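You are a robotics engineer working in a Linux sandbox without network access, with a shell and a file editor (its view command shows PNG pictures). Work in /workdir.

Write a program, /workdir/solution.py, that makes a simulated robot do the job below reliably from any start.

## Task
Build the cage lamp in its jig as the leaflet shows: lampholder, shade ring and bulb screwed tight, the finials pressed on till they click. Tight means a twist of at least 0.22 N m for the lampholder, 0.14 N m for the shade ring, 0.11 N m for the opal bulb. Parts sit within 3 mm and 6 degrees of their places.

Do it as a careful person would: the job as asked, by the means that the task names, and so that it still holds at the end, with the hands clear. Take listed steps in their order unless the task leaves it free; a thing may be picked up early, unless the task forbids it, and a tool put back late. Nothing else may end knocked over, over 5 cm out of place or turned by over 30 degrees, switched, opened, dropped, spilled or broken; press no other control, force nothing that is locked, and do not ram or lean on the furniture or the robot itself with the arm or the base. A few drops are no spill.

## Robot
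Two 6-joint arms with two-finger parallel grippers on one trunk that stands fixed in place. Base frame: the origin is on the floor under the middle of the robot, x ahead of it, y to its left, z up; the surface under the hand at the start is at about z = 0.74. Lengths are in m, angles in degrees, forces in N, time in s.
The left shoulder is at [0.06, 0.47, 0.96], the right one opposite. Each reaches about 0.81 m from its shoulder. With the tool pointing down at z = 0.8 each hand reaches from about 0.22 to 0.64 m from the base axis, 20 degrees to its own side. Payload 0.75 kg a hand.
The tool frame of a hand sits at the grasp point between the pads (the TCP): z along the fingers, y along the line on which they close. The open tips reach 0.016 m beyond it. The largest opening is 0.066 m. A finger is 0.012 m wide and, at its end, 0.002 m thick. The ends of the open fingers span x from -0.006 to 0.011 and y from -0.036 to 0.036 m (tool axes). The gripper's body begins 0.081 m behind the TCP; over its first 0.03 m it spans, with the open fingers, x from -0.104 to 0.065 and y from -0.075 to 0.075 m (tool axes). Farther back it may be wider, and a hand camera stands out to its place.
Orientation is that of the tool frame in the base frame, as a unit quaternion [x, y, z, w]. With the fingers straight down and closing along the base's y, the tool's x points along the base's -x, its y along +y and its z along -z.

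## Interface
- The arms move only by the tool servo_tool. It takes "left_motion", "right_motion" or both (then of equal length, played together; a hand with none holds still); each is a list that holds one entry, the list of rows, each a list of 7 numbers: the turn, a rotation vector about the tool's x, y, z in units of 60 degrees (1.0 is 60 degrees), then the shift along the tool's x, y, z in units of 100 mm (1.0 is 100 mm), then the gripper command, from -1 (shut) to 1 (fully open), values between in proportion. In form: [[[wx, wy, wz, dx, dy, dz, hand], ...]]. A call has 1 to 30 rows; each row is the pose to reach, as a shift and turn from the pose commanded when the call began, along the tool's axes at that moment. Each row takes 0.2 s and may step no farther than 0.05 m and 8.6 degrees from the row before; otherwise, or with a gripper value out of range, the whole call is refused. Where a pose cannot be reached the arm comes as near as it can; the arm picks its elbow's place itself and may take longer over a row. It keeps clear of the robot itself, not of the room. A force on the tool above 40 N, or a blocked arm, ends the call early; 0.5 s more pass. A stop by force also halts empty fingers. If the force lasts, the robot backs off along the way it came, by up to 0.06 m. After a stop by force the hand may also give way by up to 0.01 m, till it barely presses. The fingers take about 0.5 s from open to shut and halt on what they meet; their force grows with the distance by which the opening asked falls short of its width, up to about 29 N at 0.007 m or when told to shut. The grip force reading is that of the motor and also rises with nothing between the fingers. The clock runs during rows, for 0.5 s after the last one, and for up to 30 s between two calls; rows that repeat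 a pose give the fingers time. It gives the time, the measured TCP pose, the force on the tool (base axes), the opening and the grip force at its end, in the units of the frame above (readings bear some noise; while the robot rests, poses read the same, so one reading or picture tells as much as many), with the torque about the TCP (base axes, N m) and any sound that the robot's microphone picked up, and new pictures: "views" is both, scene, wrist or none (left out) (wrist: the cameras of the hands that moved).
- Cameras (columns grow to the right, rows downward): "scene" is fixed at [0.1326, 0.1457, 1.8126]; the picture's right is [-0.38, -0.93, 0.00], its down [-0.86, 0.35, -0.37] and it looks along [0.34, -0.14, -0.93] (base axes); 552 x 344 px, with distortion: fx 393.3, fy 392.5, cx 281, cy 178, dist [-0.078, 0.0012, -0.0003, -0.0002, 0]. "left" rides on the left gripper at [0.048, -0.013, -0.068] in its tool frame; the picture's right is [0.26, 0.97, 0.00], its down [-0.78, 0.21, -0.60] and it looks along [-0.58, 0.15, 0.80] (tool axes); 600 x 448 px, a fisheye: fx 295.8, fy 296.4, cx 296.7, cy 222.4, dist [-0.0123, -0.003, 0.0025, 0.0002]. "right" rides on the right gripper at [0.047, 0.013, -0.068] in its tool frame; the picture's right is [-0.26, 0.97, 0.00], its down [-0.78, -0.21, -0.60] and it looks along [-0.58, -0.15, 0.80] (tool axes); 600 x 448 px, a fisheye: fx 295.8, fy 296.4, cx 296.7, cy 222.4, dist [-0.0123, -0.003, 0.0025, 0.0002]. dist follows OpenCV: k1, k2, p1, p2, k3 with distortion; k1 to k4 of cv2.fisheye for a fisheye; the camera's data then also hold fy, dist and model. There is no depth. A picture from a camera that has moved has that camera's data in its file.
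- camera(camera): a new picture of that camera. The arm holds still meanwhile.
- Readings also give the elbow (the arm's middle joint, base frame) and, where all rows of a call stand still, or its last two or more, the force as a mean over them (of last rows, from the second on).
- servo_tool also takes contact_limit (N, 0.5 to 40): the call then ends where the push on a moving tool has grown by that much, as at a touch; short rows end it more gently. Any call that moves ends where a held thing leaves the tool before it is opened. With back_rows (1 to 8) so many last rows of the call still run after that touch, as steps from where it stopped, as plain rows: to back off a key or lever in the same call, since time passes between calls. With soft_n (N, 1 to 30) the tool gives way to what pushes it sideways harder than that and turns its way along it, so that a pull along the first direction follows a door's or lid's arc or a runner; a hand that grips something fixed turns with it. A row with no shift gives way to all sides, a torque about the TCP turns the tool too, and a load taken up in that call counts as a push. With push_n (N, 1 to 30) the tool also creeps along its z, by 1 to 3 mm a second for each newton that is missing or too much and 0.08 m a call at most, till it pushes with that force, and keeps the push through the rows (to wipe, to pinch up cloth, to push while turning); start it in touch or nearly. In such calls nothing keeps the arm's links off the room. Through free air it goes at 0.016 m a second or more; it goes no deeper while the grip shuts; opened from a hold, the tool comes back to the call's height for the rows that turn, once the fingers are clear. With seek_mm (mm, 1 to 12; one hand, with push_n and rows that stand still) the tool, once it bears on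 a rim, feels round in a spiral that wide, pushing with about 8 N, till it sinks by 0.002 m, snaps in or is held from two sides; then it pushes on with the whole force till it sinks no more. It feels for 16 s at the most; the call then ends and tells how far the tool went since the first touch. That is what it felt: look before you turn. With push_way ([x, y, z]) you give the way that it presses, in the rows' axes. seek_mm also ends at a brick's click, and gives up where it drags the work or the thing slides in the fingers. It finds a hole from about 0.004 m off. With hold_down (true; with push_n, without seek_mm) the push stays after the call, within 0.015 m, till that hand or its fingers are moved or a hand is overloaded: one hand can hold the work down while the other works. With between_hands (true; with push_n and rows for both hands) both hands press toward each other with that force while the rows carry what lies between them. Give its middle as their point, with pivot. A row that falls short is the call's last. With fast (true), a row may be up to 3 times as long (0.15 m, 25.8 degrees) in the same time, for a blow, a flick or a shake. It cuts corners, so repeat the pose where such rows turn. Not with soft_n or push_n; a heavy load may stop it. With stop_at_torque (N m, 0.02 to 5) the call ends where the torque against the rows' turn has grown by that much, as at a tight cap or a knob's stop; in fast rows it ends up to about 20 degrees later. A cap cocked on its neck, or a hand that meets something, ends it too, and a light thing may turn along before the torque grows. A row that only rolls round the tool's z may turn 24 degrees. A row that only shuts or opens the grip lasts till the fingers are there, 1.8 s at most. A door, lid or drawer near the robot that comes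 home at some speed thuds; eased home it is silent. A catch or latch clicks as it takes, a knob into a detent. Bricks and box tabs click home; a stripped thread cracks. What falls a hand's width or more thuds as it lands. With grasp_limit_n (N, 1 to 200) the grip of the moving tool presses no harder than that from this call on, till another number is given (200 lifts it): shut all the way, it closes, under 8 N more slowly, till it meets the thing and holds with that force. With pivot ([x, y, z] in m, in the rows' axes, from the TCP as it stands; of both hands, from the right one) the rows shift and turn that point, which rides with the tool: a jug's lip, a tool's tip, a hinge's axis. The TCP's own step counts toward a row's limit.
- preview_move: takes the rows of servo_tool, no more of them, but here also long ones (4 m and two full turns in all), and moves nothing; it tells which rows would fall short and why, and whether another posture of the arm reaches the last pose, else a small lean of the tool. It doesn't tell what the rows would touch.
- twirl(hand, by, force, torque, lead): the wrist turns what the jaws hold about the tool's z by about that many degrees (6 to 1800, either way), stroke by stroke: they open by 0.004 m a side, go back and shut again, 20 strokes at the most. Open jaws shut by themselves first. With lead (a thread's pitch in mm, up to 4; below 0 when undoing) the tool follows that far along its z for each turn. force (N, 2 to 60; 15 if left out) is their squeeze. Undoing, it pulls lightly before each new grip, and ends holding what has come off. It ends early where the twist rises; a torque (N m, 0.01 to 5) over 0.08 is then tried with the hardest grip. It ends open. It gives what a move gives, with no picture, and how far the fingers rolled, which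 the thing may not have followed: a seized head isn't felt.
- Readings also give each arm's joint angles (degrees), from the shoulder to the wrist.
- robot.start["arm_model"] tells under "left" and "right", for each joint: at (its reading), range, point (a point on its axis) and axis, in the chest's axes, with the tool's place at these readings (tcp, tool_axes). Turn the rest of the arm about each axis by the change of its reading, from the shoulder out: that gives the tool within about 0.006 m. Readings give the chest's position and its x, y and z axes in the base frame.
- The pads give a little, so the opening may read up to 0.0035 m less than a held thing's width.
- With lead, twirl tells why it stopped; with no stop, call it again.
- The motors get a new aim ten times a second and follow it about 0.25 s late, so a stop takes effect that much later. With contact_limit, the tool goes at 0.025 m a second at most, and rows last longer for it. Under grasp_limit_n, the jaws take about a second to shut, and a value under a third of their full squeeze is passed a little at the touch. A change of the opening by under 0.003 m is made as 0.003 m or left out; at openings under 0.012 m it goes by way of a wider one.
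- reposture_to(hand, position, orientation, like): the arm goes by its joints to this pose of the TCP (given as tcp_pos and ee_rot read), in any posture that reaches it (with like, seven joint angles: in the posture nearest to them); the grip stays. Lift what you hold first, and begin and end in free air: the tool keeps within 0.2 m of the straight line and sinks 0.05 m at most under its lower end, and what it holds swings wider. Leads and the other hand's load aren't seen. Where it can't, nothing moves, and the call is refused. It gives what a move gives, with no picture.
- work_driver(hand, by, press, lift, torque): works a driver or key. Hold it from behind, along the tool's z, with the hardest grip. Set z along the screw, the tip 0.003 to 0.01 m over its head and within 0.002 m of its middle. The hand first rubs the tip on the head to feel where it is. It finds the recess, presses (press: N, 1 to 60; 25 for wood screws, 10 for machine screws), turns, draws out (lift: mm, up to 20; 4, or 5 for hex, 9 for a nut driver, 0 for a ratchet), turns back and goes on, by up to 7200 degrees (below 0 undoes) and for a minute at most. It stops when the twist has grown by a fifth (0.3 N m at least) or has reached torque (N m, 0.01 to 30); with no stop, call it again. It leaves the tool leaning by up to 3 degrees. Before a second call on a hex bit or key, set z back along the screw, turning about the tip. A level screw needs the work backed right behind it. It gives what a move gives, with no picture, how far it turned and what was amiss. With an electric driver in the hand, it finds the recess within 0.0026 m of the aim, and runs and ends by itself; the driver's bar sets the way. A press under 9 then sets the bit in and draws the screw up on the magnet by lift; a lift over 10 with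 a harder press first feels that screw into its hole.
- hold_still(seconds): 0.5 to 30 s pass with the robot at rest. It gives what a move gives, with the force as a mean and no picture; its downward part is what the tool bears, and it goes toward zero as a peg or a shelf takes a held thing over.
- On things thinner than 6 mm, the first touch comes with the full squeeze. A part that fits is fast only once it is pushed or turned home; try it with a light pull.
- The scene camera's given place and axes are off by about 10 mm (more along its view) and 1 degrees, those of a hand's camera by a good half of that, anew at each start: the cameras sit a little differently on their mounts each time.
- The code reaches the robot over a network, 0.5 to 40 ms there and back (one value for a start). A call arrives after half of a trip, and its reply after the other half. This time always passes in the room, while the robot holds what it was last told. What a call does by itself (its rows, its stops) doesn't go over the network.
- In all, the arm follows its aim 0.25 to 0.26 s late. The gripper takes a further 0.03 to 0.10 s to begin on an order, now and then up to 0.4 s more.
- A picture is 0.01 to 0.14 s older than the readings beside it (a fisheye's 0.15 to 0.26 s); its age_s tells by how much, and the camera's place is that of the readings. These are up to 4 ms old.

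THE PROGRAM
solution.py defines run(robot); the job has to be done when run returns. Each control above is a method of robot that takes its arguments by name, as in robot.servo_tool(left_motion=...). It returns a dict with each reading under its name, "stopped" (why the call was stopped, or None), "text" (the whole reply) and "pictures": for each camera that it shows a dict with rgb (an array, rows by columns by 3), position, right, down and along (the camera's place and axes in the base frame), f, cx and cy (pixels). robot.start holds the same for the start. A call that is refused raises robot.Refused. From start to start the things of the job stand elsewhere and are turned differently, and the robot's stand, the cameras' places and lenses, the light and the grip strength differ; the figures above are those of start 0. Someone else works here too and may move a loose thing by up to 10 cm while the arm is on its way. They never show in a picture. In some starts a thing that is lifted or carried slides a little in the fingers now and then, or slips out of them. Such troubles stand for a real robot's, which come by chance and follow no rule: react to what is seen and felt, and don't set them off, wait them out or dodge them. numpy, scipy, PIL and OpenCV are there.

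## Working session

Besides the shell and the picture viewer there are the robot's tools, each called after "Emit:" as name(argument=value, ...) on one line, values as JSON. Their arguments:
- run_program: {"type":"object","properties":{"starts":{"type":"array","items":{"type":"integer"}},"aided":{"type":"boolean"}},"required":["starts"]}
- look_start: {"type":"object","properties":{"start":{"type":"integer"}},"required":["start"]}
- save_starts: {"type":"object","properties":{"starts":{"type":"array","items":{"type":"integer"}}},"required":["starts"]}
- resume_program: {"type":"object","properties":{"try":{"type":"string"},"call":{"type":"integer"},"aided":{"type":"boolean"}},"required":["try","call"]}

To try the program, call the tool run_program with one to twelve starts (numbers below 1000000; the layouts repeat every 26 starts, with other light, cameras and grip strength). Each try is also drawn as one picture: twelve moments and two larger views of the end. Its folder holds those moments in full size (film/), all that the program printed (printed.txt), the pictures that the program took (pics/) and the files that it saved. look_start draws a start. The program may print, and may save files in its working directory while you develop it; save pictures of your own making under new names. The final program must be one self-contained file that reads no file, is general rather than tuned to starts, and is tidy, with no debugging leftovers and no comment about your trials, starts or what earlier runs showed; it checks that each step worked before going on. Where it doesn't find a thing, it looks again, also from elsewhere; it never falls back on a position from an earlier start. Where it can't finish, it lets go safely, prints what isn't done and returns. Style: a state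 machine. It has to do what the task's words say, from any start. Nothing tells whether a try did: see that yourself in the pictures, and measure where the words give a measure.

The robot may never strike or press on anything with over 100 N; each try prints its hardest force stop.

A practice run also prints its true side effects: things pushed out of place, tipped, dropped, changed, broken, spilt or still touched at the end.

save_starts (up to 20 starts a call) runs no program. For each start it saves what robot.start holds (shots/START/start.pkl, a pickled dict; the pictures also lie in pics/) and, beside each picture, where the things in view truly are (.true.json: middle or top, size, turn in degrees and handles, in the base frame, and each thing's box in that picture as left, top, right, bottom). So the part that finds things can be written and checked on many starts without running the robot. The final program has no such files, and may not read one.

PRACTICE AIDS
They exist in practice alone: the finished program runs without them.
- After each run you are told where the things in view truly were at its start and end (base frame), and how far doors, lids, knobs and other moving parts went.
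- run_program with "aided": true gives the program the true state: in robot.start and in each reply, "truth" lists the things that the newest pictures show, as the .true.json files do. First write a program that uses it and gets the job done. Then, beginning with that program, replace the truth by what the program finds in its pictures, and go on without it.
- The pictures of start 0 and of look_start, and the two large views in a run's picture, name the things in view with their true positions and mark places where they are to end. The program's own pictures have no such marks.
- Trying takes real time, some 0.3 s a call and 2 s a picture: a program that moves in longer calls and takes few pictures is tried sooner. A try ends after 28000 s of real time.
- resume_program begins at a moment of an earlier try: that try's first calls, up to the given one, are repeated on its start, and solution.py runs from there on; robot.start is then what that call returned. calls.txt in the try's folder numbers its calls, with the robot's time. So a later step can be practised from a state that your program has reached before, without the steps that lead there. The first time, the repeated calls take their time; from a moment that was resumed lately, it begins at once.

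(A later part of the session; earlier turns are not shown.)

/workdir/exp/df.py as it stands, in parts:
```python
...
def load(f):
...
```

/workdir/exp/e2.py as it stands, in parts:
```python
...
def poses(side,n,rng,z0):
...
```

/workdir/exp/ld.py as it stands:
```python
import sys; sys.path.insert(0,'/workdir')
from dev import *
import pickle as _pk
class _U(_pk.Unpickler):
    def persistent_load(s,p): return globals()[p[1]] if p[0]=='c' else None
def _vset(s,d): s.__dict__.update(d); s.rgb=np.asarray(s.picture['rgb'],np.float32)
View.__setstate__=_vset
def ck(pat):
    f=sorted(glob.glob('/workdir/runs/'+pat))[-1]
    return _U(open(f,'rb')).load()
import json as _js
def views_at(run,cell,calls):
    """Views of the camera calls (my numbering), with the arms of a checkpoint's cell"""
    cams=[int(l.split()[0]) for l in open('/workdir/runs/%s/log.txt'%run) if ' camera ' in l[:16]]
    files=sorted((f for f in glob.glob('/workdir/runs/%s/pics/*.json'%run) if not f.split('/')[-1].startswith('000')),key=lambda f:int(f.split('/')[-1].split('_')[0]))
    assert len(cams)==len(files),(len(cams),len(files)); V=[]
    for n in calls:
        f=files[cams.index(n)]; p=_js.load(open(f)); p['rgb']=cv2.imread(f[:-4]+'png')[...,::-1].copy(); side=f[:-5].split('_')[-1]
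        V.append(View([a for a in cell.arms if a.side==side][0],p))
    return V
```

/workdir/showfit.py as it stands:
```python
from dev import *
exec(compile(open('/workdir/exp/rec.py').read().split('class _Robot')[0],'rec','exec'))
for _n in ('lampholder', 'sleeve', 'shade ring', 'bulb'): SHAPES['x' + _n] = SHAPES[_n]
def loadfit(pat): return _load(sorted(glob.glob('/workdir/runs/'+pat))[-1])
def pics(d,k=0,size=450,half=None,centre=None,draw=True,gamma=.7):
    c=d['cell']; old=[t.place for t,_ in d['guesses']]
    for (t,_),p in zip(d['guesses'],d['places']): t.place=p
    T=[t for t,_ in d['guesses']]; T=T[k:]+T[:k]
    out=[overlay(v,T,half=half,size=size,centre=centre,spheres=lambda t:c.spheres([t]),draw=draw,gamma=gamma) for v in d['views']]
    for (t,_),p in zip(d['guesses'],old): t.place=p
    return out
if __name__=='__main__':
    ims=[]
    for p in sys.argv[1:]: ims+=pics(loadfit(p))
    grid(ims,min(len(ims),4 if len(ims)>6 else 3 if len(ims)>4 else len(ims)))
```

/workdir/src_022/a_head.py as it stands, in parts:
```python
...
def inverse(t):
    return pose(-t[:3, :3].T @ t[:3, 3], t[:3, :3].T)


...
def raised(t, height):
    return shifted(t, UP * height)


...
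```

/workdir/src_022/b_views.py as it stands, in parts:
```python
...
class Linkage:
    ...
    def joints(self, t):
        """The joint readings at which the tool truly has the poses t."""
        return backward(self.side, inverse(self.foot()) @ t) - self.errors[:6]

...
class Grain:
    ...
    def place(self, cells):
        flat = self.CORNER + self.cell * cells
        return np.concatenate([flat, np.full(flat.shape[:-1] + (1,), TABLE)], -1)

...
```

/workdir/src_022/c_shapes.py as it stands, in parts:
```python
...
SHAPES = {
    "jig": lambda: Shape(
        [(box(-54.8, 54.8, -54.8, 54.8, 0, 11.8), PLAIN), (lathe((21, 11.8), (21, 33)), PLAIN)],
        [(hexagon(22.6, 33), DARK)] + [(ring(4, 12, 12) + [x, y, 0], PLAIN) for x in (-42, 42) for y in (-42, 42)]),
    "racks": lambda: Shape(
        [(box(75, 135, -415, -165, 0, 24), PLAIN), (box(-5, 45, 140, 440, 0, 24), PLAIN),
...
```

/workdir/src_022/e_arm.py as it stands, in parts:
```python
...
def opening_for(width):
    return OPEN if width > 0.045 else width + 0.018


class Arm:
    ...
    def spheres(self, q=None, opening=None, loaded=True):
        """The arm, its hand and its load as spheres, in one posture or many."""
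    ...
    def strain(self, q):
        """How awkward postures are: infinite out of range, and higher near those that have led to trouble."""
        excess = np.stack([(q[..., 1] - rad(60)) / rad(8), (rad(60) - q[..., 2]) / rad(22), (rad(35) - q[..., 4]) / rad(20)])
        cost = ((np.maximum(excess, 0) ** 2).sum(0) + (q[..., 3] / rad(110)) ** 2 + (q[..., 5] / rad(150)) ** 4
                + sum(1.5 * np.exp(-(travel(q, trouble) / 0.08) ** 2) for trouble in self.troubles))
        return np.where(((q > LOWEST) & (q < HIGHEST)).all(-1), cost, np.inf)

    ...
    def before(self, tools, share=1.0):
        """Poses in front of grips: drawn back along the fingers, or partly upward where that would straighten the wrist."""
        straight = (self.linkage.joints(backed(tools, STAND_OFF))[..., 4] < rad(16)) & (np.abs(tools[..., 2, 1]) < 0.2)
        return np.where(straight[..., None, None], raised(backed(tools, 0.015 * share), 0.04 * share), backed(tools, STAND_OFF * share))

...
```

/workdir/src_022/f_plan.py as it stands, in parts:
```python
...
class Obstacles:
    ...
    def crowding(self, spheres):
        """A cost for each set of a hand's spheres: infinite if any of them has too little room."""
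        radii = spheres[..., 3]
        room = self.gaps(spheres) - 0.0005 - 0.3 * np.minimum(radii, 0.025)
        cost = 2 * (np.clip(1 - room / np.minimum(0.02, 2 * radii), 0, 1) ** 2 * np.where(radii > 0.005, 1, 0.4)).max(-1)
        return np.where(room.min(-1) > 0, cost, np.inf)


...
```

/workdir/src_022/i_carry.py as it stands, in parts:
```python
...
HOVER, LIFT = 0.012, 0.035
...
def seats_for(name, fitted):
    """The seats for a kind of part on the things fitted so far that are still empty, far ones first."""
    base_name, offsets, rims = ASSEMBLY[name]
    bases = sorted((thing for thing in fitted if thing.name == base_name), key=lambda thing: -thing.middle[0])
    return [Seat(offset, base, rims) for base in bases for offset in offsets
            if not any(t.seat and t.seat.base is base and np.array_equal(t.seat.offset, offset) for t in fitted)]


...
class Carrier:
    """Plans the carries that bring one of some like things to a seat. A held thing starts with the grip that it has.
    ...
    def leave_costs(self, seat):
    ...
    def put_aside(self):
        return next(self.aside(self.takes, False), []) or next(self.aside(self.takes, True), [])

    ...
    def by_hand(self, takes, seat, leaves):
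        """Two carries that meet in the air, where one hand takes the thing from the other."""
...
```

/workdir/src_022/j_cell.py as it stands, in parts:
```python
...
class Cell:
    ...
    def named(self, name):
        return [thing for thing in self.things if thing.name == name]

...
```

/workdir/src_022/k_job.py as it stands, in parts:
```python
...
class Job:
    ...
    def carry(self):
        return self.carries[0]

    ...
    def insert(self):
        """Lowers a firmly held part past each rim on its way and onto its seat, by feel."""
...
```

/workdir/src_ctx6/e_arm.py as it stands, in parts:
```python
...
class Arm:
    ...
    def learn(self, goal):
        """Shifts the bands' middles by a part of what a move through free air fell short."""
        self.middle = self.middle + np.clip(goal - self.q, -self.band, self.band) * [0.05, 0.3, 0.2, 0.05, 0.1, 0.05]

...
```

View /workdir/v/a.png

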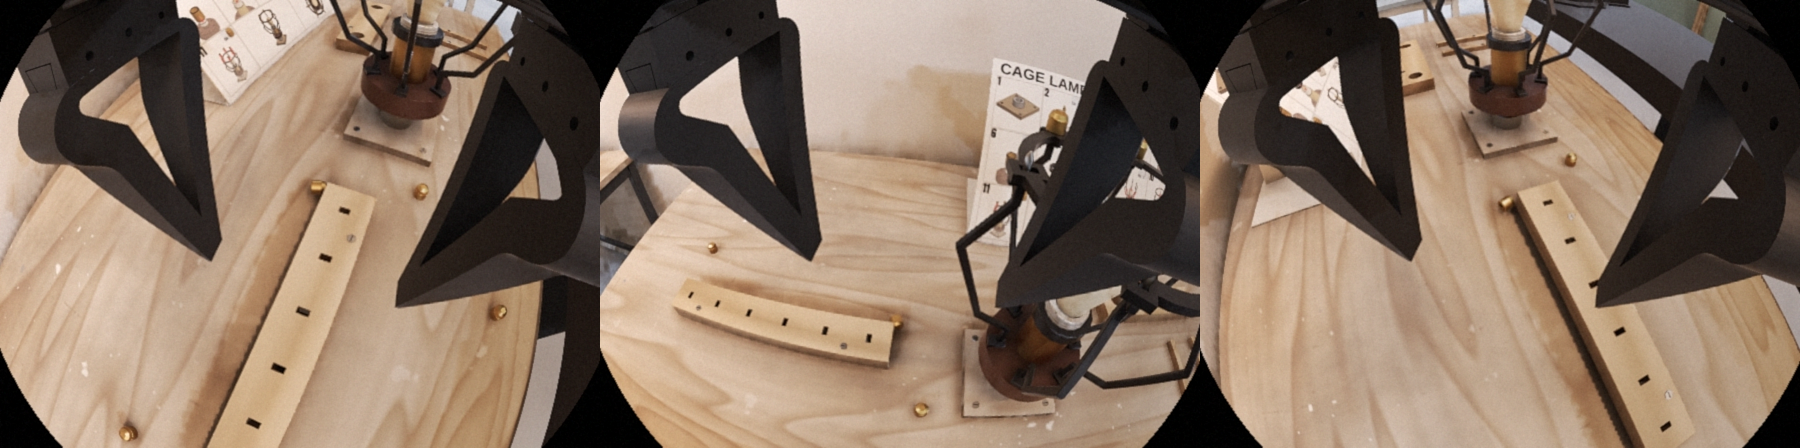

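```bash
cd /workdir; export OMP_NUM_THREADS=1; sed -n 105,135p runs/022_start79/log.txt | cut -c1-170 | grep -v camera; echo; sed -n 195,262p runs/022_start79/log.txt | cut -c1-170 | grep -v "camera\|servo"; sed -n 380,540p runs/022_start79/log.txt | cut -c1-130 | grep  "DROP\|PLAN\|SETB\|SEARCH\|camera" | tr '\n' ' ' | sed 's/  */ /g; s/ camera /c/g'
```

```text
  FIT 0076_8_collar 2 collar 0.79/221 d[0.9 -0.2 -0.1][-0.0 -0.2 -0.0] | jig 0.70/287 | cord grip 0.61/214 d[0.1 0.1 0.0][0.1 0.1 0.1] drift [0.6 -0.3 1.1 -0.9 1.0 0.1]
CHOOSE collar (call 74, 192s, cpu 42) wall 10:56:29
  PLAN hub left cost 2.1 lean 30>29
FETCH hub (call 74, 192s, cpu 43) wall 10:56:29
  77 196.0s servo l14  hold[1.4 1.0 -48.5][-0.1 0.1 -0.1] w46.7 F[9 -7 -2] T[0.17 0.18 -0.04] g0  
  FIT 0078_9_hub 1 hub 0.82/242 d[1.4 -1.2 0.0][0.0 0.0 0.0] drift [0.4 -0.3 1.5]
GRASP hub (call 77, 196s, cpu 43) wall 10:56:37
  79 199.5s servo l15  hold[-1.1 0.8 -0.2][-0.1 -0.1 0.1] w46.7 F[12 -7 -1] T[0.09 0.21 -0.04] g0  
  80 200.5s servo l1 grasp_limit_n=200  hold[-0.8 0.5 -0.4][-0.1 -0.1 0.2] w30.6 F[-6 4 -0] T[-0.24 -0.28 0.03] g33  
  81 201.7s servo l6  seat[108.6 42.8 -53.1][1.1 -0.0 32.3] w30.6 F[8 -4 -2] T[0.14 0.17 -0.01] g33 stopped in row 4 (left hand): the force on the tool passed its limit a
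  82 202.4s repos l  seat[108.1 44.8 -53.7][1.4 0.3 32.3] w30.6 F[-8 6 -1] T[-0.15 -0.20 0.02] g33  stops so far: 1, the hardest at 40 N
  SETBACK the left arm stopped in row 4 (left hand): the force on the tool passed its limit at 40 N (the readings are from after the stop); the commanded pose is now the 
RECOVER hub (call 82, 202s, cpu 43) wall 10:56:52
REPLAN hub (call 82, 202s, cpu 43) wall 10:56:52
BRING hub (call 82, 202s, cpu 43) wall 10:56:52
  83 204.0s servo l16  seat[108.0 38.8 -48.4][1.1 -0.6 31.5] w30.6 F[7 -5 -2] T[-0.04 0.09 -0.04] g33 stopped in row 4 (left hand): the force on the tool passed its limit
  84 204.7s repos l  seat[108.0 41.7 -49.0][1.5 -0.5 31.6] w30.6 F[-8 6 -2] T[-0.19 -0.27 0.01] g33  stops so far: 2, the hardest at 40 N
  SETBACK the left arm stopped in row 4 (left hand): the force on the tool passed its limit at 40 N (the readings are from after the stop); the commanded pose is now the 
RECOVER hub (call 84, 205s, cpu 43) wall 10:56:58
REPLAN hub (call 84, 205s, cpu 43) wall 10:56:58
BRING hub (call 84, 205s, cpu 43) wall 10:56:58
  85 206.2s servo l19  seat[107.8 37.3 -47.3][1.3 -1.3 30.9] w30.6 F[0 -0 -2] T[-0.18 -0.17 0.02] g33 stopped in row 4 (left hand): the force on the tool passed its limit
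  86 207.0s repos l  seat[107.7 39.9 -48.0][1.7 -1.3 31.0] w30.6 F[-8 7 -3] T[-0.20 -0.26 0.00] g33  stops so far: 3, the hardest at 40 N
  SETBACK the left arm stopped in row 4 (left hand): the force on the tool passed its limit at 40 N (the readings are from after the stop); the commanded pose is now the 
RECOVER hub (call 86, 207s, cpu 43) wall 10:57:05
REPLAN hub (call 86, 207s, cpu 43) wall 10:57:05
BRING hub (call 86, 207s, cpu 44) wall 10:57:05
  87 212.1s servo l19  seat[98.4 -16.8 147.7][-3.1 6.9 -14.2] w30.6 F[3 -3 -1] T[0.00 0.02 0.05] g33   stops so far: 3, the hardest at 40 N

  FIT 0123_15_rib 1 rib 0.80/194 d[1.8 -0.7 0.2][-0.2 -0.5 -0.2] drift [0.3 -0.1 0.5]
GRASP rib (call 122, 291s, cpu 47) wall 11:00:33
BRING rib (call 127, 298s, cpu 47) wall 11:00:48
  DROP ['rib', 0, 0.5] at [644 617 1170]
  131 305.3s repos l  seat[117.8 529.3 270.6][-4.6 -21.0 49.7] w0.0 F[5 1 2] T[0.08 0.02 0.01] g26  stops so far: 3, the hardest at 40 N
  SETBACK the left arm dropped
RECOVER rib (call 131, 305s, cpu 48) wall 11:01:09
SEARCH rib (call 133, 309s, cpu 48) wall 11:01:15
TIDY  (call 138, 322s, cpu 49) wall 11:01:47
CHOOSE  (call 138, 322s, cpu 49) wall 11:01:47
  PLAN rib left cost 2.9 lean 46>47
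FETCH rib (call 138, 322s, cpu 50) wall 11:01:48
  FIT 0141_16_rib 1 rib 0.79/192 d[1.4 -0.7 0.3][-0.3 -0.4 -0.2] drift [0.2 -0.1 0.5]
GRASP rib (call 140, 330s, cpu 50) wall 11:02:04
BRING rib (call 144, 335s, cpu 50) wall 11:02:16
ALIGN rib (call 146, 344s, cpu 50) wall 11:02:39
  FIT 0149_17_rib 2 rib 0.60/303 d[1.3 0.4 -3.1][-0.1 -0.7 -1.9] | jig 0.58/185 | cord grip 0.00/0 hub 0.80/217 d[0.1 0.0 0.0][0.1 0.1 -0.1] drift [0.8 -0.3 1.6 -1.9 0.1 
  FIT 0149_18_rib 2 rib 0.69/170 d[2.4 3.6 0.1][1.7 0.1 0.8] | jig 0.60/185 | cord grip 0.00/0 hub 0.79/224 d[0.1 0.1 0.0][0.1 0.1 -0.0] drift [1.2 -0.7 0.2 -2.0 0.3 0.6]
  SETBACK the rib has slid in the fingers
RECOVER rib (call 148, 350s, cpu 55) wall 11:03:05
REPLAN rib (call 150, 357s, cpu 55) wall 11:03:20
BRING rib (call 150, 357s, cpu 56) wall 11:03:20
ALIGN rib (call 151, 359s, cpu 56) wall 11:03:28
  FIT 0153_19_rib 2 rib 0.64/179 d[2.5 1.5 0.6][1.5 0.2 0.0] | jig 0.58/185 | cord grip 0.00/0 hub 0.80/237 d[0.1 -0.1 0.0][0.1 0.1 0.1] drift [0.3 0.5 0.5 -1.8 -0.2 0.7]
  GAUGED seat[0.4 3.1 32.7][1.5 0.6 0.1] doubt [0.18 1.07]
  FIT 0156_20_rib 3 rib 0.59/361 d[-0.3 -6.9 1.4][-0.0 -1.6 -4.3] | jig 0.63/380 | cord grip 0.31/4 hub 0.80/366 d[0.2 -0.0 0.0][0.1 0.0 -0.1] drift [0.4 0.6 0.7 -1.8 0.2
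  FIT 0156_21_rib 3 rib 0.68/396 d[-0.9 -1.9 0.5][1.8 0.7 3.7] | jig 0.63/380 | cord grip 0.30/4 hub 0.80/365 d[0.2 -0.1 0.0][0.0 0.0 0.1] drift [0.3 0.4 0.5 -1.7 0.1 0.4
  SETBACK the rib has slid in the fingers
RECOVER rib (call 155, 368s, cpu 65) wall 11:04:06
REPLAN rib (call 155, 368s, cpu 65) wall 11:04:06
 DROP ['rib', 2, 0.9] at [549 148 987] SETBACK the left arm dropped SEARCH rib (call 241, 588s, cpu 86) wall 11:13:09 243cleft 245cleft 247cleft PLAN rib left cost 2.3 lean 59>57 250cleft 259cleft 261cright 263cright 265cright 270cleft 271cright 274cleft 275cright PLAN rib left cost 5.1 lean 3>21 + rib right cost 0.0 lean 47>46 277cleft DROP ['rib', 3, 0.3] at [461 321 906] SETBACK the left arm dropped SEARCH rib (call 286, 682s, cpu 93) wall 11:16:56 288cleft 290cleft 292cleft PLAN rib left cost 5.4 lean 4>4 + rib right cost 0.0 lean 47>46 295cleft 304cright 305cleft 312cright 314cleft 316cleft 318cleft 325cleft 326cright 329cleft 330cright SEARCH_TABLE (call 328, 778s, cpu 99) wall 11:20:18 332cright 
```

```bash
cd /workdir; export OMP_NUM_THREADS=1; python - <<'E'
import sys; sys.path.insert(0,'/workdir/exp')
from ld import *
for pat in ('0138*tidy','0246*tidy','0291*tidy'):
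    job,st=ck('022_start79/ck/'+pat+'*')
    print([ (np.round(t.middle*1e3).tolist(), t.seat is not None) for t in job.cell.named('rib')])
V=views_at('022_start79',job.cell,[135,137,139,243,245,247,288,290,292])
im=[cv2.resize(cv2.rotate(np.uint8(v.rgb[...,::-1]),cv2.ROTATE_180),None,fx=.8,fy=.8,interpolation=cv2.INTER_AREA) for v in V]
cv2.imwrite('v/a.png',np.vstack([np.hstack(im[k:k+3]) for k in (0,3,6)]))
E
```

```text
[([568.0, 212.0, 846.0], False), ([568.0, 262.0, 846.0], False), ([569.0, 312.0, 846.0], False), ([569.0, 362.0, 846.0], False), ([569.0, 412.0, 846.0], False)]
[([577.0, 11.0, 904.0], True), ([568.0, 262.0, 846.0], False), ([578.0, 82.0, 904.0], True), ([456.0, 308.0, 745.0], False)]
[([578.0, 11.0, 904.0], True), ([518.0, 117.0, 905.0], True), ([579.0, 82.0, 904.0], True), ([455.0, 315.0, 744.0], False)]
```

View /workdir/v/a.png

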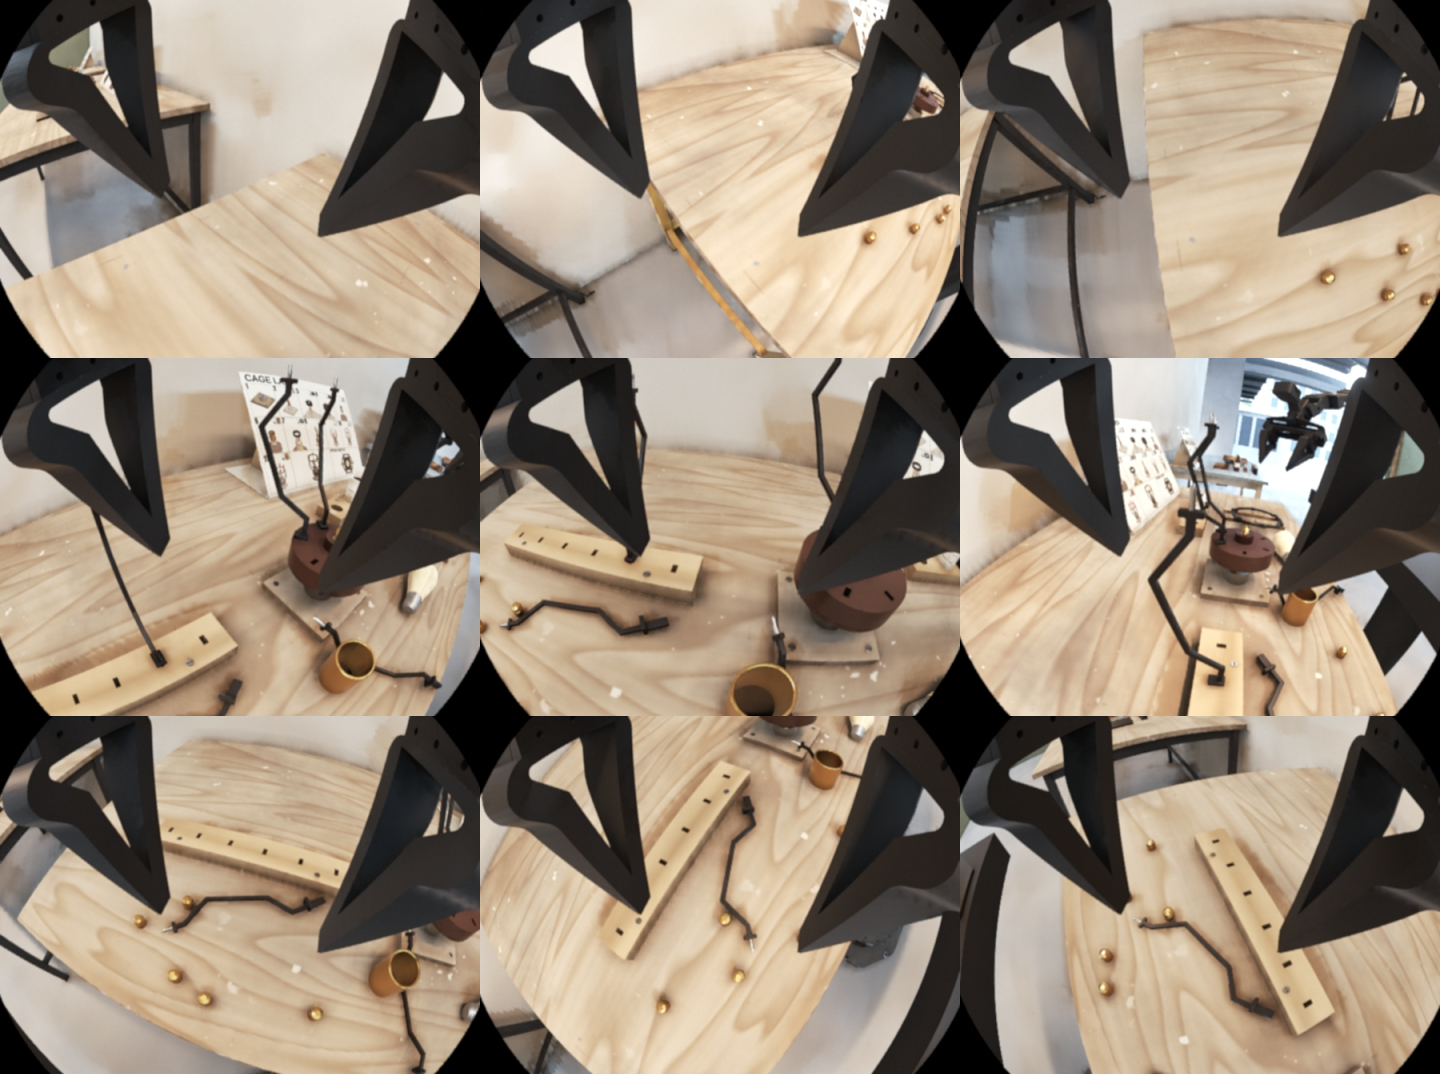

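```bash
cd /workdir; sed -n 262,400p runs/022_start79/log.txt | grep -v "camera\|FIT\|GAUGED" | grep -n "^[A-Z]\|PLAN\|SETB\|heard\|stopped\|DROP" | cut -c1-140 | sed 's/wall.*//' | tr '\n' ' ' | sed 's/  */ /g'; grep -n "heard" runs/022_start79/log.txt | cut -c1-200; cat runs/022_start79/printed.txt | cut -c1-80 | head -12
```

```text
4:SEARCH rib (call 164, 411s, cpu 68) 9:TIDY (call 170, 430s, cpu 70) 10:CHOOSE (call 170, 430s, cpu 70) 11: PLAN rib left cost 3.4 lean 52>53 12:FETCH rib (call 170, 430s, cpu 70) 15:GRASP rib (call 173, 441s, cpu 71) 20:BRING rib (call 178, 448s, cpu 71) 23:ALIGN rib (call 180, 458s, cpu 72) 29:PROBE rib (call 188, 479s, cpu 74) 34:LOWER rib (call 193, 486s, cpu 74) 37:RELEASE rib (call 195, 490s, cpu 75) 40:VERIFY rib (call 199, 493s, cpu 75) 41:CHOOSE rib (call 199, 493s, cpu 75) 42: PLAN rib left cost 3.4 lean 45>47 43:FETCH rib (call 199, 493s, cpu 77) 45:GRASP rib (call 202, 500s, cpu 77) 49:BRING rib (call 206, 506s, cpu 77) 53:ALIGN rib (call 209, 520s, cpu 77) 56:PROBE rib (call 213, 530s, cpu 78) 62:LOWER rib (call 219, 539s, cpu 79) 65:RELEASE rib (call 221, 542s, cpu 79) 68:VERIFY rib (call 225, 547s, cpu 79) 69:CHOOSE rib (call 225, 547s, cpu 79) 70: PLAN rib left cost 2.2 lean 51>52 71:FETCH rib (call 225, 547s, cpu 80) 74:GRASP rib (call 229, 558s, cpu 82) 78:BRING rib (call 233, 564s, cpu 82) 82: DROP ['rib', 2, 0.9] at [549 148 987] 86: SETBACK the left arm dropped 87:RECOVER rib (call 239, 585s, cpu 86) 90:SEARCH rib (call 241, 588s, cpu 86) 94:TIDY (call 246, 604s, cpu 88) 95:CHOOSE (call 246, 604s, cpu 88) 96: PLAN rib left cost 2.3 lean 59>57 204:  129 303.6s servo l1 grasp_limit_n=200  hold[3.7 -2.4 -1.2][0.5 0.2 -0.2] w16.8 F[6 1 -2] T[-0.14 0.17 0.05] g0   heard: thud stops so far: 3, the hardest at 40 N
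205:  130 304.6s servo l1 grasp_limit_n=200  hold[4.5 -3.4 -2.0][0.6 0.5 -0.4] w0.0 F[7 2 1] T[-0.16 0.19 0.04] g26   heard: thud, thud stops so far: 3, the hardest at 40 N
460:  282 677.1s servo l1 grasp_limit_n=200  hold[-0.9 0.3 -0.9][-0.1 -0.1 -0.5] w17.0 F[-4 2 -2] T[0.05 -0.07 -0.02] g0   heard: thud stops so far: 3, the hardest at 40 N
grasp: the left arm stopped in row 4 (left hand): the force on the tool passed i
bring: the left arm stopped in row 4 (left hand): the force on the tool passed i
bring: the left arm stopped in row 4 (left hand): the force on the tool passed i
bring: the left arm dropped
align: the rib has slid in the fingers
align: the rib has slid in the fingers
bring: the left arm dropped
bring: the left arm dropped
search_table: no rib was found
search_table: no rib was found
search_table: no rib was found
search_table: no rib was found
```

```bash
cd /workdir; export OMP_NUM_THREADS=1; sed -n 226,272p runs/022_start79/log.txt | cut -c1-150 | grep -v "camera"; python exp/sf.py 0.09 '022_start79/fit/0149_17*' '022_start79/fit/0149_18*' '022_start79/fit/0156_2*' 2>&1 | tail -2; cat exp/sf.py | head -30
```

```text
  142 332.1s servo l9  hold[-0.9 -0.7 0.1][-0.2 -0.2 -0.1] w23.0 F[-2 -2 -2] T[0.07 -0.14 0.18] g0   stops so far: 3, the hardest at 40 N
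  143 333.0s servo l1 grasp_limit_n=200  hold[0.1 -1.8 -0.4][0.2 -0.0 0.0] w5.1 F[-0 -0 -0] T[0.11 -0.04 0.14] g33   stops so far: 3, the hardest at 4
  144 334.9s servo l7  seat[-11.6 346.6 -23.7][-0.9 2.3 -29.1] w4.9 F[11 2 -1] T[-0.04 0.11 -0.17] g33   stops so far: 3, the hardest at 40 N
BRING rib (call 144, 335s, cpu 50) wall 11:02:16
  145 339.5s servo l19  seat[-77.8 193.7 122.3][7.3 11.5 -17.5] w4.9 F[-10 4 -4] T[0.01 0.19 -0.06] g33   stops so far: 3, the hardest at 40 N
  146 343.8s servo l18  seat[-3.5 0.1 29.7][0.4 0.4 -0.2] w4.9 F[-4 3 -2] T[0.11 -0.01 -0.02] g33   stops so far: 3, the hardest at 40 N
ALIGN rib (call 146, 344s, cpu 50) wall 11:02:39
  148 350.2s servo r28   w66.0 F[-5 -3 -1] T[0.08 -0.11 -0.18] g0   stops so far: 3, the hardest at 40 N
  FIT 0149_17_rib 2 rib 0.60/303 d[1.3 0.4 -3.1][-0.1 -0.7 -1.9] | jig 0.58/185 | cord grip 0.00/0 hub 0.80/217 d[0.1 0.0 0.0][0.1 0.1 -0.1] drift [0.
  FIT 0149_18_rib 2 rib 0.69/170 d[2.4 3.6 0.1][1.7 0.1 0.8] | jig 0.60/185 | cord grip 0.00/0 hub 0.79/224 d[0.1 0.1 0.0][0.1 0.1 -0.0] drift [1.2 -0
  SETBACK the rib has slid in the fingers
RECOVER rib (call 148, 350s, cpu 55) wall 11:03:05
  150 356.7s servo l5  seat[-3.2 7.2 28.8][-3.4 0.3 -3.3] w4.9 F[9 -8 1] T[0.12 0.18 0.09] g33   stops so far: 3, the hardest at 40 N
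REPLAN rib (call 150, 357s, cpu 55) wall 11:03:20
BRING rib (call 150, 357s, cpu 56) wall 11:03:20
  151 359.3s servo l10  seat[-2.1 1.5 32.1][0.1 0.4 0.2] w4.9 F[-4 4 -4] T[-0.16 -0.13 -0.10] g33   stops so far: 3, the hardest at 40 N
ALIGN rib (call 151, 359s, cpu 56) wall 11:03:28
  FIT 0153_19_rib 2 rib 0.64/179 d[2.5 1.5 0.6][1.5 0.2 0.0] | jig 0.58/185 | cord grip 0.00/0 hub 0.80/237 d[0.1 -0.1 0.0][0.1 0.1 0.1] drift [0.3 0.
  GAUGED seat[0.4 3.1 32.7][1.5 0.6 0.1] doubt [0.18 1.07]
  154 364.3s servo r18   w66.0 F[-4 -9 1] T[-0.18 0.15 0.08] g0   stops so far: 3, the hardest at 40 N
  155 368.4s servo r18   w66.0 F[5 13 -2] T[0.18 0.11 0.08] g0   stops so far: 3, the hardest at 40 N
  FIT 0156_20_rib 3 rib 0.59/361 d[-0.3 -6.9 1.4][-0.0 -1.6 -4.3] | jig 0.63/380 | cord grip 0.31/4 hub 0.80/366 d[0.2 -0.0 0.0][0.1 0.0 -0.1] drift [
  FIT 0156_21_rib 3 rib 0.68/396 d[-0.9 -1.9 0.5][1.8 0.7 3.7] | jig 0.63/380 | cord grip 0.30/4 hub 0.80/365 d[0.2 -0.1 0.0][0.0 0.0 0.1] drift [0.3 
  SETBACK the rib has slid in the fingers
RECOVER rib (call 155, 368s, cpu 65) wall 11:04:06
REPLAN rib (call 155, 368s, cpu 65) wall 11:04:06
  157 383.8s servo r18   w66.0 F[7 6 1] T[0.07 -0.23 0.06] g0   stops so far: 3, the hardest at 40 N
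  158 387.7s servo r17   w66.0 F[-0 1 -0] T[-0.05 -0.05 -0.03] g0   stops so far: 3, the hardest at 40 N
  159 394.0s servo l28  seat[77.2 56.2 189.5][97.4 -29.9 -101.6] w4.9 F[10 -13 -0] T[0.02 0.15 0.04] g33   stops so far: 3, the hardest at 40 N
  160 400.3s servo l28  seat[-126.9 -145.0 154.7][-48.9 16.7 52.4] w4.9 F[6 -10 -2] T[0.04 -0.05 -0.07] g32   stops so far: 3, the hardest at 40 N
  161 406.2s servo l27  seat[-250.5 -30.7 -39.9][1.6 -0.3 -1.3] w4.9 F[1 -3 -2] T[-0.14 0.09 -0.11] g33   stops so far: 3, the hardest at 40 N
  162 407.9s servo l6  seat[-252.2 -28.9 -61.6][2.0 0.1 -1.3] w4.9 F[0 1 -2] T[-0.13 0.05 -0.23] g33   stops so far: 3, the hardest at 40 N
  163 409.1s servo l1 grasp_limit_n=200  hold[-12.1 -4.4 -1.4][0.0 0.3 -2.8] w23.0 F[-1 1 -2] T[-0.14 0.14 -0.10] g1   stops so far: 3, the hardest at
  164 411.4s servo l9  hold[-11.6 -4.7 -53.0][-0.1 0.3 -3.0] w23.0 F[-0 -1 -1] T[0.01 0.03 0.00] g0   stops so far: 3, the hardest at 40 N
SEARCH rib (call 164, 411s, cpu 68) wall 11:05:52
  165 416.1s servo l20   w66.0 F[-3 9 -1] T[-0.15 -0.08 -0.10] g0   stops so far: 3, the hardest at 40 N
  166 420.4s servo l19   w66.0 F[-1 -1 -1] T[0.04 0.05 0.05] g0   stops so far: 3, the hardest at 40 N
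  168 424.0s servo l14   w66.0 F[1 -1 -1] T[-0.01 0.07 0.03] g0   stops so far: 3, the hardest at 40 N
  170 429.7s servo l25   w66.0 F[-1 2 -3] T[-0.22 -0.03 -0.03] g0   stops so far: 3, the hardest at 40 N
    half=int(sys.argv[1]); ims=[]
ValueError: invalid literal for int() with base 10: '0.09'
import sys; sys.path.insert(0,'/workdir')
from showfit import *
def dpics(d,half,size=420,drift=True,extra=(),centre=None,k=0):
    c=d['cell']; T=[t for t,_ in d['guesses']]; old=[t.place for t in T]; X=[t for t in c.things if t.name in extra and t not in T]; xo=[t.place for t in X]; out=[]
    for v,dr in zip(d['views'],d['drifts']):
        for t,p in zip(T+X,list(d['places'])+xo): t.place=shifted(p,dr*drift)
        out.append(overlay(v,T[k:]+T[:k]+X,half=half,size=size,centre=centre,spheres=lambda t:c.spheres([t])))
    for t,p in zip(T+X,old+xo): t.place=p
    return out
if __name__=='__main__':
    half=int(sys.argv[1]); ims=[]
    for p in sys.argv[2:]: ims+=dpics(loadfit(p),half)
    grid(ims,3 if len(ims)>4 or len(ims)==3 else 2)
```

```bash
cd /workdir; export OMP_NUM_THREADS=1; python exp/sf.py 150 '022_start79/fit/0156_20*' '022_start79/fit/0156_21*' 2>&1 | tail -2
```

```text
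(no output)
```

View /workdir/v/a.png

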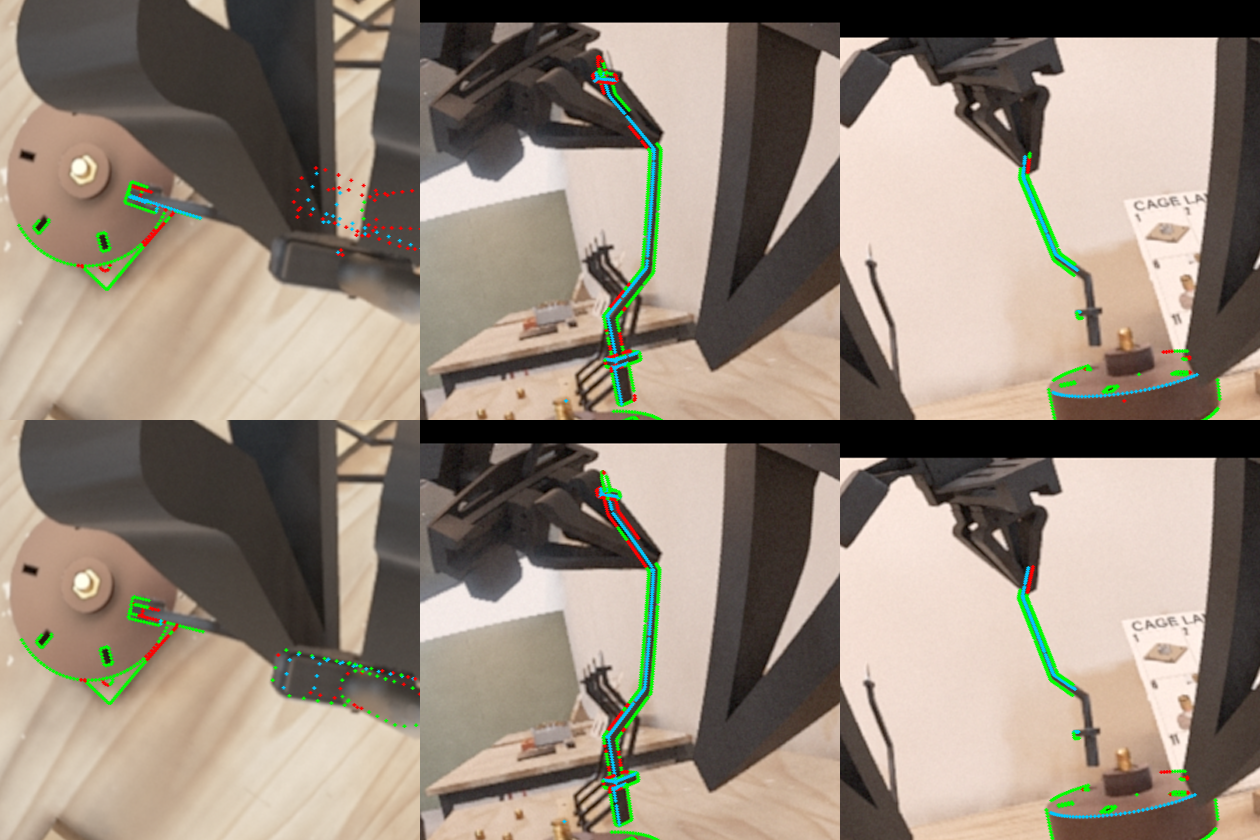

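```bash
cd /workdir; export OMP_NUM_THREADS=1; python - <<'E'
import sys; sys.path.insert(0,'/workdir/exp')
from ld import *
job,st=ck('022_start79/ck/0155*replan*'); c=job.cell; arm=c.holder; t=arm.load
print(job.failures, np.round(inverse(arm.grip)[:3,3]*1e3), np.round(inverse(arm.grip)[:3,:3],2), arm.held, [np.degrees(x).round() for x in arm.troubles])
print('orig hold', np.round(job.carry.hold[:3,3]*1e3), np.round(job.carry.hold[:3,:3],2))
k=Carrier(c,[t]); seat=seats_for('rib',c.fitted)[0]
L=k.leave_costs(seat); print({a.side:(L[a][-1].min(),L[a].min()) for a in L})
g=k.grips; tool=seat.place@g.poses[-1,0]
stages=np.array([tool,arm.before(tool),raised(tool,seat.entry+HOVER),arm.before(tool,.5)])
q=arm.linkage.joints(stages); print(np.degrees(q).round(), arm.strain(q))
print([k.obstacles.crowding(arm.spheres(x,opening_for(arm.held),loaded=False)) for x in q if np.isfinite(x).all()])
t0=time.time(); print('hand',k.by_hand(k.takes,seat,L),time.time()-t0); t0=time.time(); print('aside',k.put_aside(),time.time()-t0)
E
```

```text
3 [ 49.   4. 136.] [[-0.26 -0.83  0.49]
 [-0.85 -0.05 -0.52]
 [ 0.46 -0.55 -0.69]] 0.0049 [array([ 33.,  63.,  43.,   4.,  45., -14.]), array([ 33.,  62.,  43.,   4.,  45., -15.]), array([ 34.,  62.,  44.,   3.,  44., -15.]), array([-12.,  10.,  70., -21.,  33., 156.]), array([ 39.,  33.,  68., -21.,  34., 157.])]
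orig hold [ 44.  -7. 139.] [[-0.29 -0.82  0.5 ]
 [-0.86 -0.01 -0.52]
 [ 0.43 -0.58 -0.69]]Traceback (most recent call last):
  File "<stdin>", line 6, in <module>
  File "/workdir/src/i_carry.py", line 193, in __init__
    self.obstacles = Obstacles(cell.spheres(things if len(things) == 1 else ()))
                               ~~~~~~~~~~~~^^^^^^^^^^^^^^^^^^^^^^^^^^^^^^^^^^^^
  File "/workdir/src/j_cell.py", line 52, in spheres
    return np.vstack([BODY] + [thing.spheres() for thing in self.things if thing not in without])
                               ~~~~~~~~~~~~~^^
  File "/workdir/src/g_parts.py", line 109, in spheres
    beads = apply(self.place if place is None else place, self.shape.beads)
                                                          ^^^^^^^^^^
  File "/workdir/src/g_parts.py", line 94, in shape
    return shape_of(self.name)
  File "/workdir/src/g_parts.py", line 78, in shape_of
    return SHAPES[name]()
           ~~~~~~^^^^^^
KeyError: 'xshade ring'
```

```bash
cd /workdir; export OMP_NUM_THREADS=1; cat >> exp/ld.py <<'E'
for _n in ('lampholder', 'sleeve', 'shade ring', 'bulb'): SHAPES['x' + _n] = SHAPES[_n]
E
python - <<'E'
import sys; sys.path.insert(0,'/workdir/exp')
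from ld import *
job,st=ck('022_start79/ck/0155*replan*'); c=job.cell; arm=c.holder; t=arm.load
k=Carrier(c,[t]); seat=seats_for('rib',c.fitted)[0]
L=k.leave_costs(seat); print({a.side:(L[a][-1].min(),L[a].min()) for a in L})
g=k.grips; tool=seat.place@g.poses[-1,0]
stages=np.array([tool,arm.before(tool),raised(tool,seat.entry+HOVER),arm.before(tool,.5)])
q=arm.linkage.joints(stages); print(np.degrees(q).round(), arm.strain(q))
print([k.obstacles.crowding(arm.spheres(x,opening_for(arm.held),loaded=False)) for x in q if np.isfinite(x).all()])
t0=time.time(); print('hand',k.by_hand(k.takes,seat,L),time.time()-t0); t0=time.time(); print('aside',k.put_aside(),time.time()-t0)
E
```

```text
{'left': (np.float64(inf), np.float64(1.7936018239643547)), 'right': (np.float64(inf), np.float64(inf))}
[[ 41.  36.  68. -30.  35. 168.]
 [ 42.  28.  76. -31.  36. 170.]
 [ 41.  35.  64. -27.  39. 164.]
 [ 42.  32.  72. -31.  35. 169.]] [ inf  inf 2.53  inf]
[array(0.24), array(0.), array(0.), array(0.)]
hand [] 0.007260799407958984
aside [] 1.8039586544036865
```

```bash
cd /workdir; export OMP_NUM_THREADS=1; cat exp/drops.py; cat exp/df.py; ls v/drop | sed 's/_.*//' | sort | uniq -c; sed -n 85,119p src/c_shapes.py; python - <<'E'
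import pickle,glob,numpy as np
s=pickle.load(open('shots/0/start.pkl','rb'))
print([j['range'] for j in s['arm_model']['left']['joints']] if 'joints' in s['arm_model']['left'] else s['arm_model']['left'])
Q=[]
for f in glob.glob('runs/0[12]*/learn.pkl'):
    with open(f,'rb') as h:
        try:
            while 1: r=pickle.load(h); Q.append((np.degrees(r[2][2]),np.degrees(r[2][1]),f[5:16],r[1]))
        except EOFError: pass
q=np.array([x[0] for x in Q]); print(len(q),np.histogram(q,[30,36,40,44,48,52,60,180])[0])
E
grep -c "passed its limit" runs/0[12]*/log.txt | grep -v ":0"
```

```text
import sys; sys.path.insert(0,'/workdir')
from mock import *
rng=np.random.default_rng(int(sys.argv[1])); N=4
def hook(job,name):
    c=job.cell
    if name!='choose' or not job.carries: return
    thing=job.carry.thing; kind=thing.name
    if kind in seen and (kind not in('rib','finial') or seen[kind]!=3): seen[kind]+=1; return
    seen[kind]=seen.get(kind,0)+1
    home=thing.place; clutter=Obstacles(c.spheres([thing]),0); res=[]
    for k in range(N):
        for _ in range(300):
            rest=list(rests(kind))[-1]; share=rng.choice([0,rng.uniform(),1])
            p=(1-share)*thing.middle[:2]+share*c.jig.middle[:2]+rng.normal(0,.06,2)
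            t=pose(np.r_[p,TABLE],rot(2,rng.uniform(0,7)))@rest
            sp=thing.spheres(t)
            if clutter.gaps(sp).min()>0 and cKDTree(c.spheres([thing])[:,:2]).query(p)[0]>.004: break
        thing.place=t; t0=time.time()
        plan=Carrier(c,[thing]).plan(seats_for(kind,c.fitted)[0])
        res.append('%s(%.0f,%.0f|g%.0f %.0fs)'%('%.1f'%plan[0].cost+('h' if len(plan)>1 else '' if plan[0].seat.base else 't') if plan else 'FAIL',*(1e3*(p-c.jig.middle[:2])),1e3*clutter.gaps(sp).min(),time.time()-t0))
        if not plan: pickle.dump((n,[(x.name,x.place,x.seat is not None) for x in c.things],c.things.index(thing)),open('/workdir/v/drop/%s_%d_%d_%d.pkl'%(kind.replace(' ',''),n,seen[kind],k),'wb'))
        thing.place=home
    print(n,kind,' '.join(res),flush=True)
import os; os.makedirs('/workdir/v/drop',exist_ok=True)
for n in map(int,sys.argv[1:]):
    seen={}; mock(n,False,hook)
import sys; sys.path.insert(0,'/workdir')
from mock import *
def load(f):
    n,things,k=pickle.load(open(f,'rb'))
    r=Robot(); job=Job(r); r.job=job; c=job.cell; c.floor=TABLE
    c.things=[Thing(a,b) for a,b,_ in things]
    for kind in ASSEMBLY:
        for t,(_,_,s) in zip(c.things,things):
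            if s and t.name==kind: t.seat=min(seats_for(kind,c.fitted),key=lambda s:norm((s.place-t.place)[:3,3]))
    for a,e in zip(c.arms,pickle.load(open('/workdir/shots/%d/errors.pkl'%n,'rb'))): a.linkage.errors=e
    for a in c.arms: a.read(r.reply()); a.take_aim()
    return job,c.things[k]
if __name__=='__main__':
    full=sys.argv[1]=='plan'
    for kind in sys.argv[2:]:
        out=[]
        for f in sorted(glob.glob('/workdir/v/drop/%s_*'%kind)):
            job,t=load(f); c=job.cell; t0=time.time()
            car=Carrier(c,[t]); take=min(v.min() for v in car.takes.values())
            s='%s:%.1f'%(f[:-4].split(kind)[1][1:],take)
            if not np.isfinite(take):
                free=min(t.grips.costs_at(a,t.place,LIFT,Obstacles(BODY)).min() for a in c.arms); s+='(free %.1f)'%free
            elif full:
                plan=car.plan(seats_for(t.name,c.fitted)[0]); s+='>%s/%.0fs'%('%.1f'%plan[0].cost+('h' if len(plan)>1 else '' if plan[0].seat.base else 't') if plan else 'FAIL',time.time()-t0)
            out.append(s)
        print(kind,' '.join(out),flush=True)
      4 bulb
      1 collar
     20 cordgrip
     15 finial
      1 hub
     11 lampholder
     20 rib
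      4 shadering
     10 sleeve
        columns = (starts, ends, one, other, outward if marked else one + other)
        for a, b, m, n, out in zip(*(np.reshape(c, (-1, 3)) for c in columns)):
            shares = self.shares(norm(b - a), self.spacing)[:, None]
            rest = np.r_[unit(b - a), unit(out), m, n, tone, marked]
            self.rows.append(np.hstack([a + shares * (b - a), np.tile(rest, (len(shares), 1))]))


def balls(x0, x1, y0, y1, z0, z1, radius):
    """Spheres that fill a box, as rows of centre and radius in metres."""
    lines = [np.linspace(a + 0.7 * radius, b - 0.7 * radius, int(np.ceil((b - a) / (1.4 * radius))))
             if b - a > 2 * radius else [(a + b) / 2] for a, b in ((x0, x1), (y0, y1), (z0, z1))]
    centres = np.stack(np.meshgrid(*lines), -1).reshape(-1, 3)
    return np.c_[centres, np.full(len(centres), radius)] / 1000


def finger_balls():
    rows, z = [], 15.0
    while z > -75:
        x0, x1, y0, y1 = (np.interp(-z, [-16, 0, 40, 55], column) for column in
                          ([-2, -7, -26, -33], [8, 13, 24, 27], [0, 0, 2, 3], [2.5, 8, 27, 29]))
        radius = max((y1 - y0) / 2, 1.5)
        rows.append(balls(x0, x1, y0, y1, z, z, radius))
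        z -= 1.3 * radius
    return np.vstack(rows)


FINGER = finger_balls()
PALM = np.vstack([balls(-38, 20, -80, 80, -103, -75, 15), balls(-35, 25, -28, 28, -140, -100, 30),
                  balls(-104, -45, -38, 38, -152, -97, 25), balls(28, 70, -30, 30, -108, -62, 17),
                  balls(-35, 35, -35, 35, -245, -130, 42)])
SLAB = np.array([0.177, 0.837])  # The top front edge of what the arms stand on, as x and z.
BODY = np.array([np.r_[shoulder(side) - drop * UP, radius] for side in SIDES
                 for drop, radius in ((0.1, 0.075), (0.19, 0.1))])


{'at': [50.49, 9.06, 0.0, 74.17, -0.01, 97.66, 50.24], 'range': [[-175.0, 175.0], [-104.0, 70.0], [0.0, 0.0], [2.0, 178.0], [-175.0, 175.0], [-105.0, 126.0], [-175.0, 175.0]], 'point': [[0.06, 0.47, -0.048], [0.06, 0.47, 0.0], [0.06, 0.47, 0.0], [0.1275, 0.3882, 0.2869], [0.2538, 0.235, 0.3105], [0.317, 0.1584, 0.3223], [0.316, 0.1596, 0.2175]], 'axis': [[0.0, 0.0, -1.0], [0.7715, 0.6362, 0.0], [0.0, 0.0, 0.0], [0.7715, 0.6362, 0.0], [-0.6318, 0.7661, -0.1179], [0.7715, 0.6362, 0.0001], [0.0098, -0.0121, 0.9999]], 'slides': [False, False, False, False, False, False, False], 'tcp': [0.3151, 0.1608, 0.1225], 'tool_axes': [[-1.0, 0.0035, 0.0091], [0.0036, 0.9999, 0.012], [-0.009, 0.0121, -0.9999]]}
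5129 [  31   31   51  144  215  817 3817]
runs/017_start14/log.txt:4
runs/017_start15/log.txt:2
runs/018_start40/log.txt:6
runs/018_start47/log.txt:2
runs/019_start58/log.txt:2
runs/020_start32/log.txt:2
runs/021_start49/log.txt:2
runs/022_start79/log.txt:6
```

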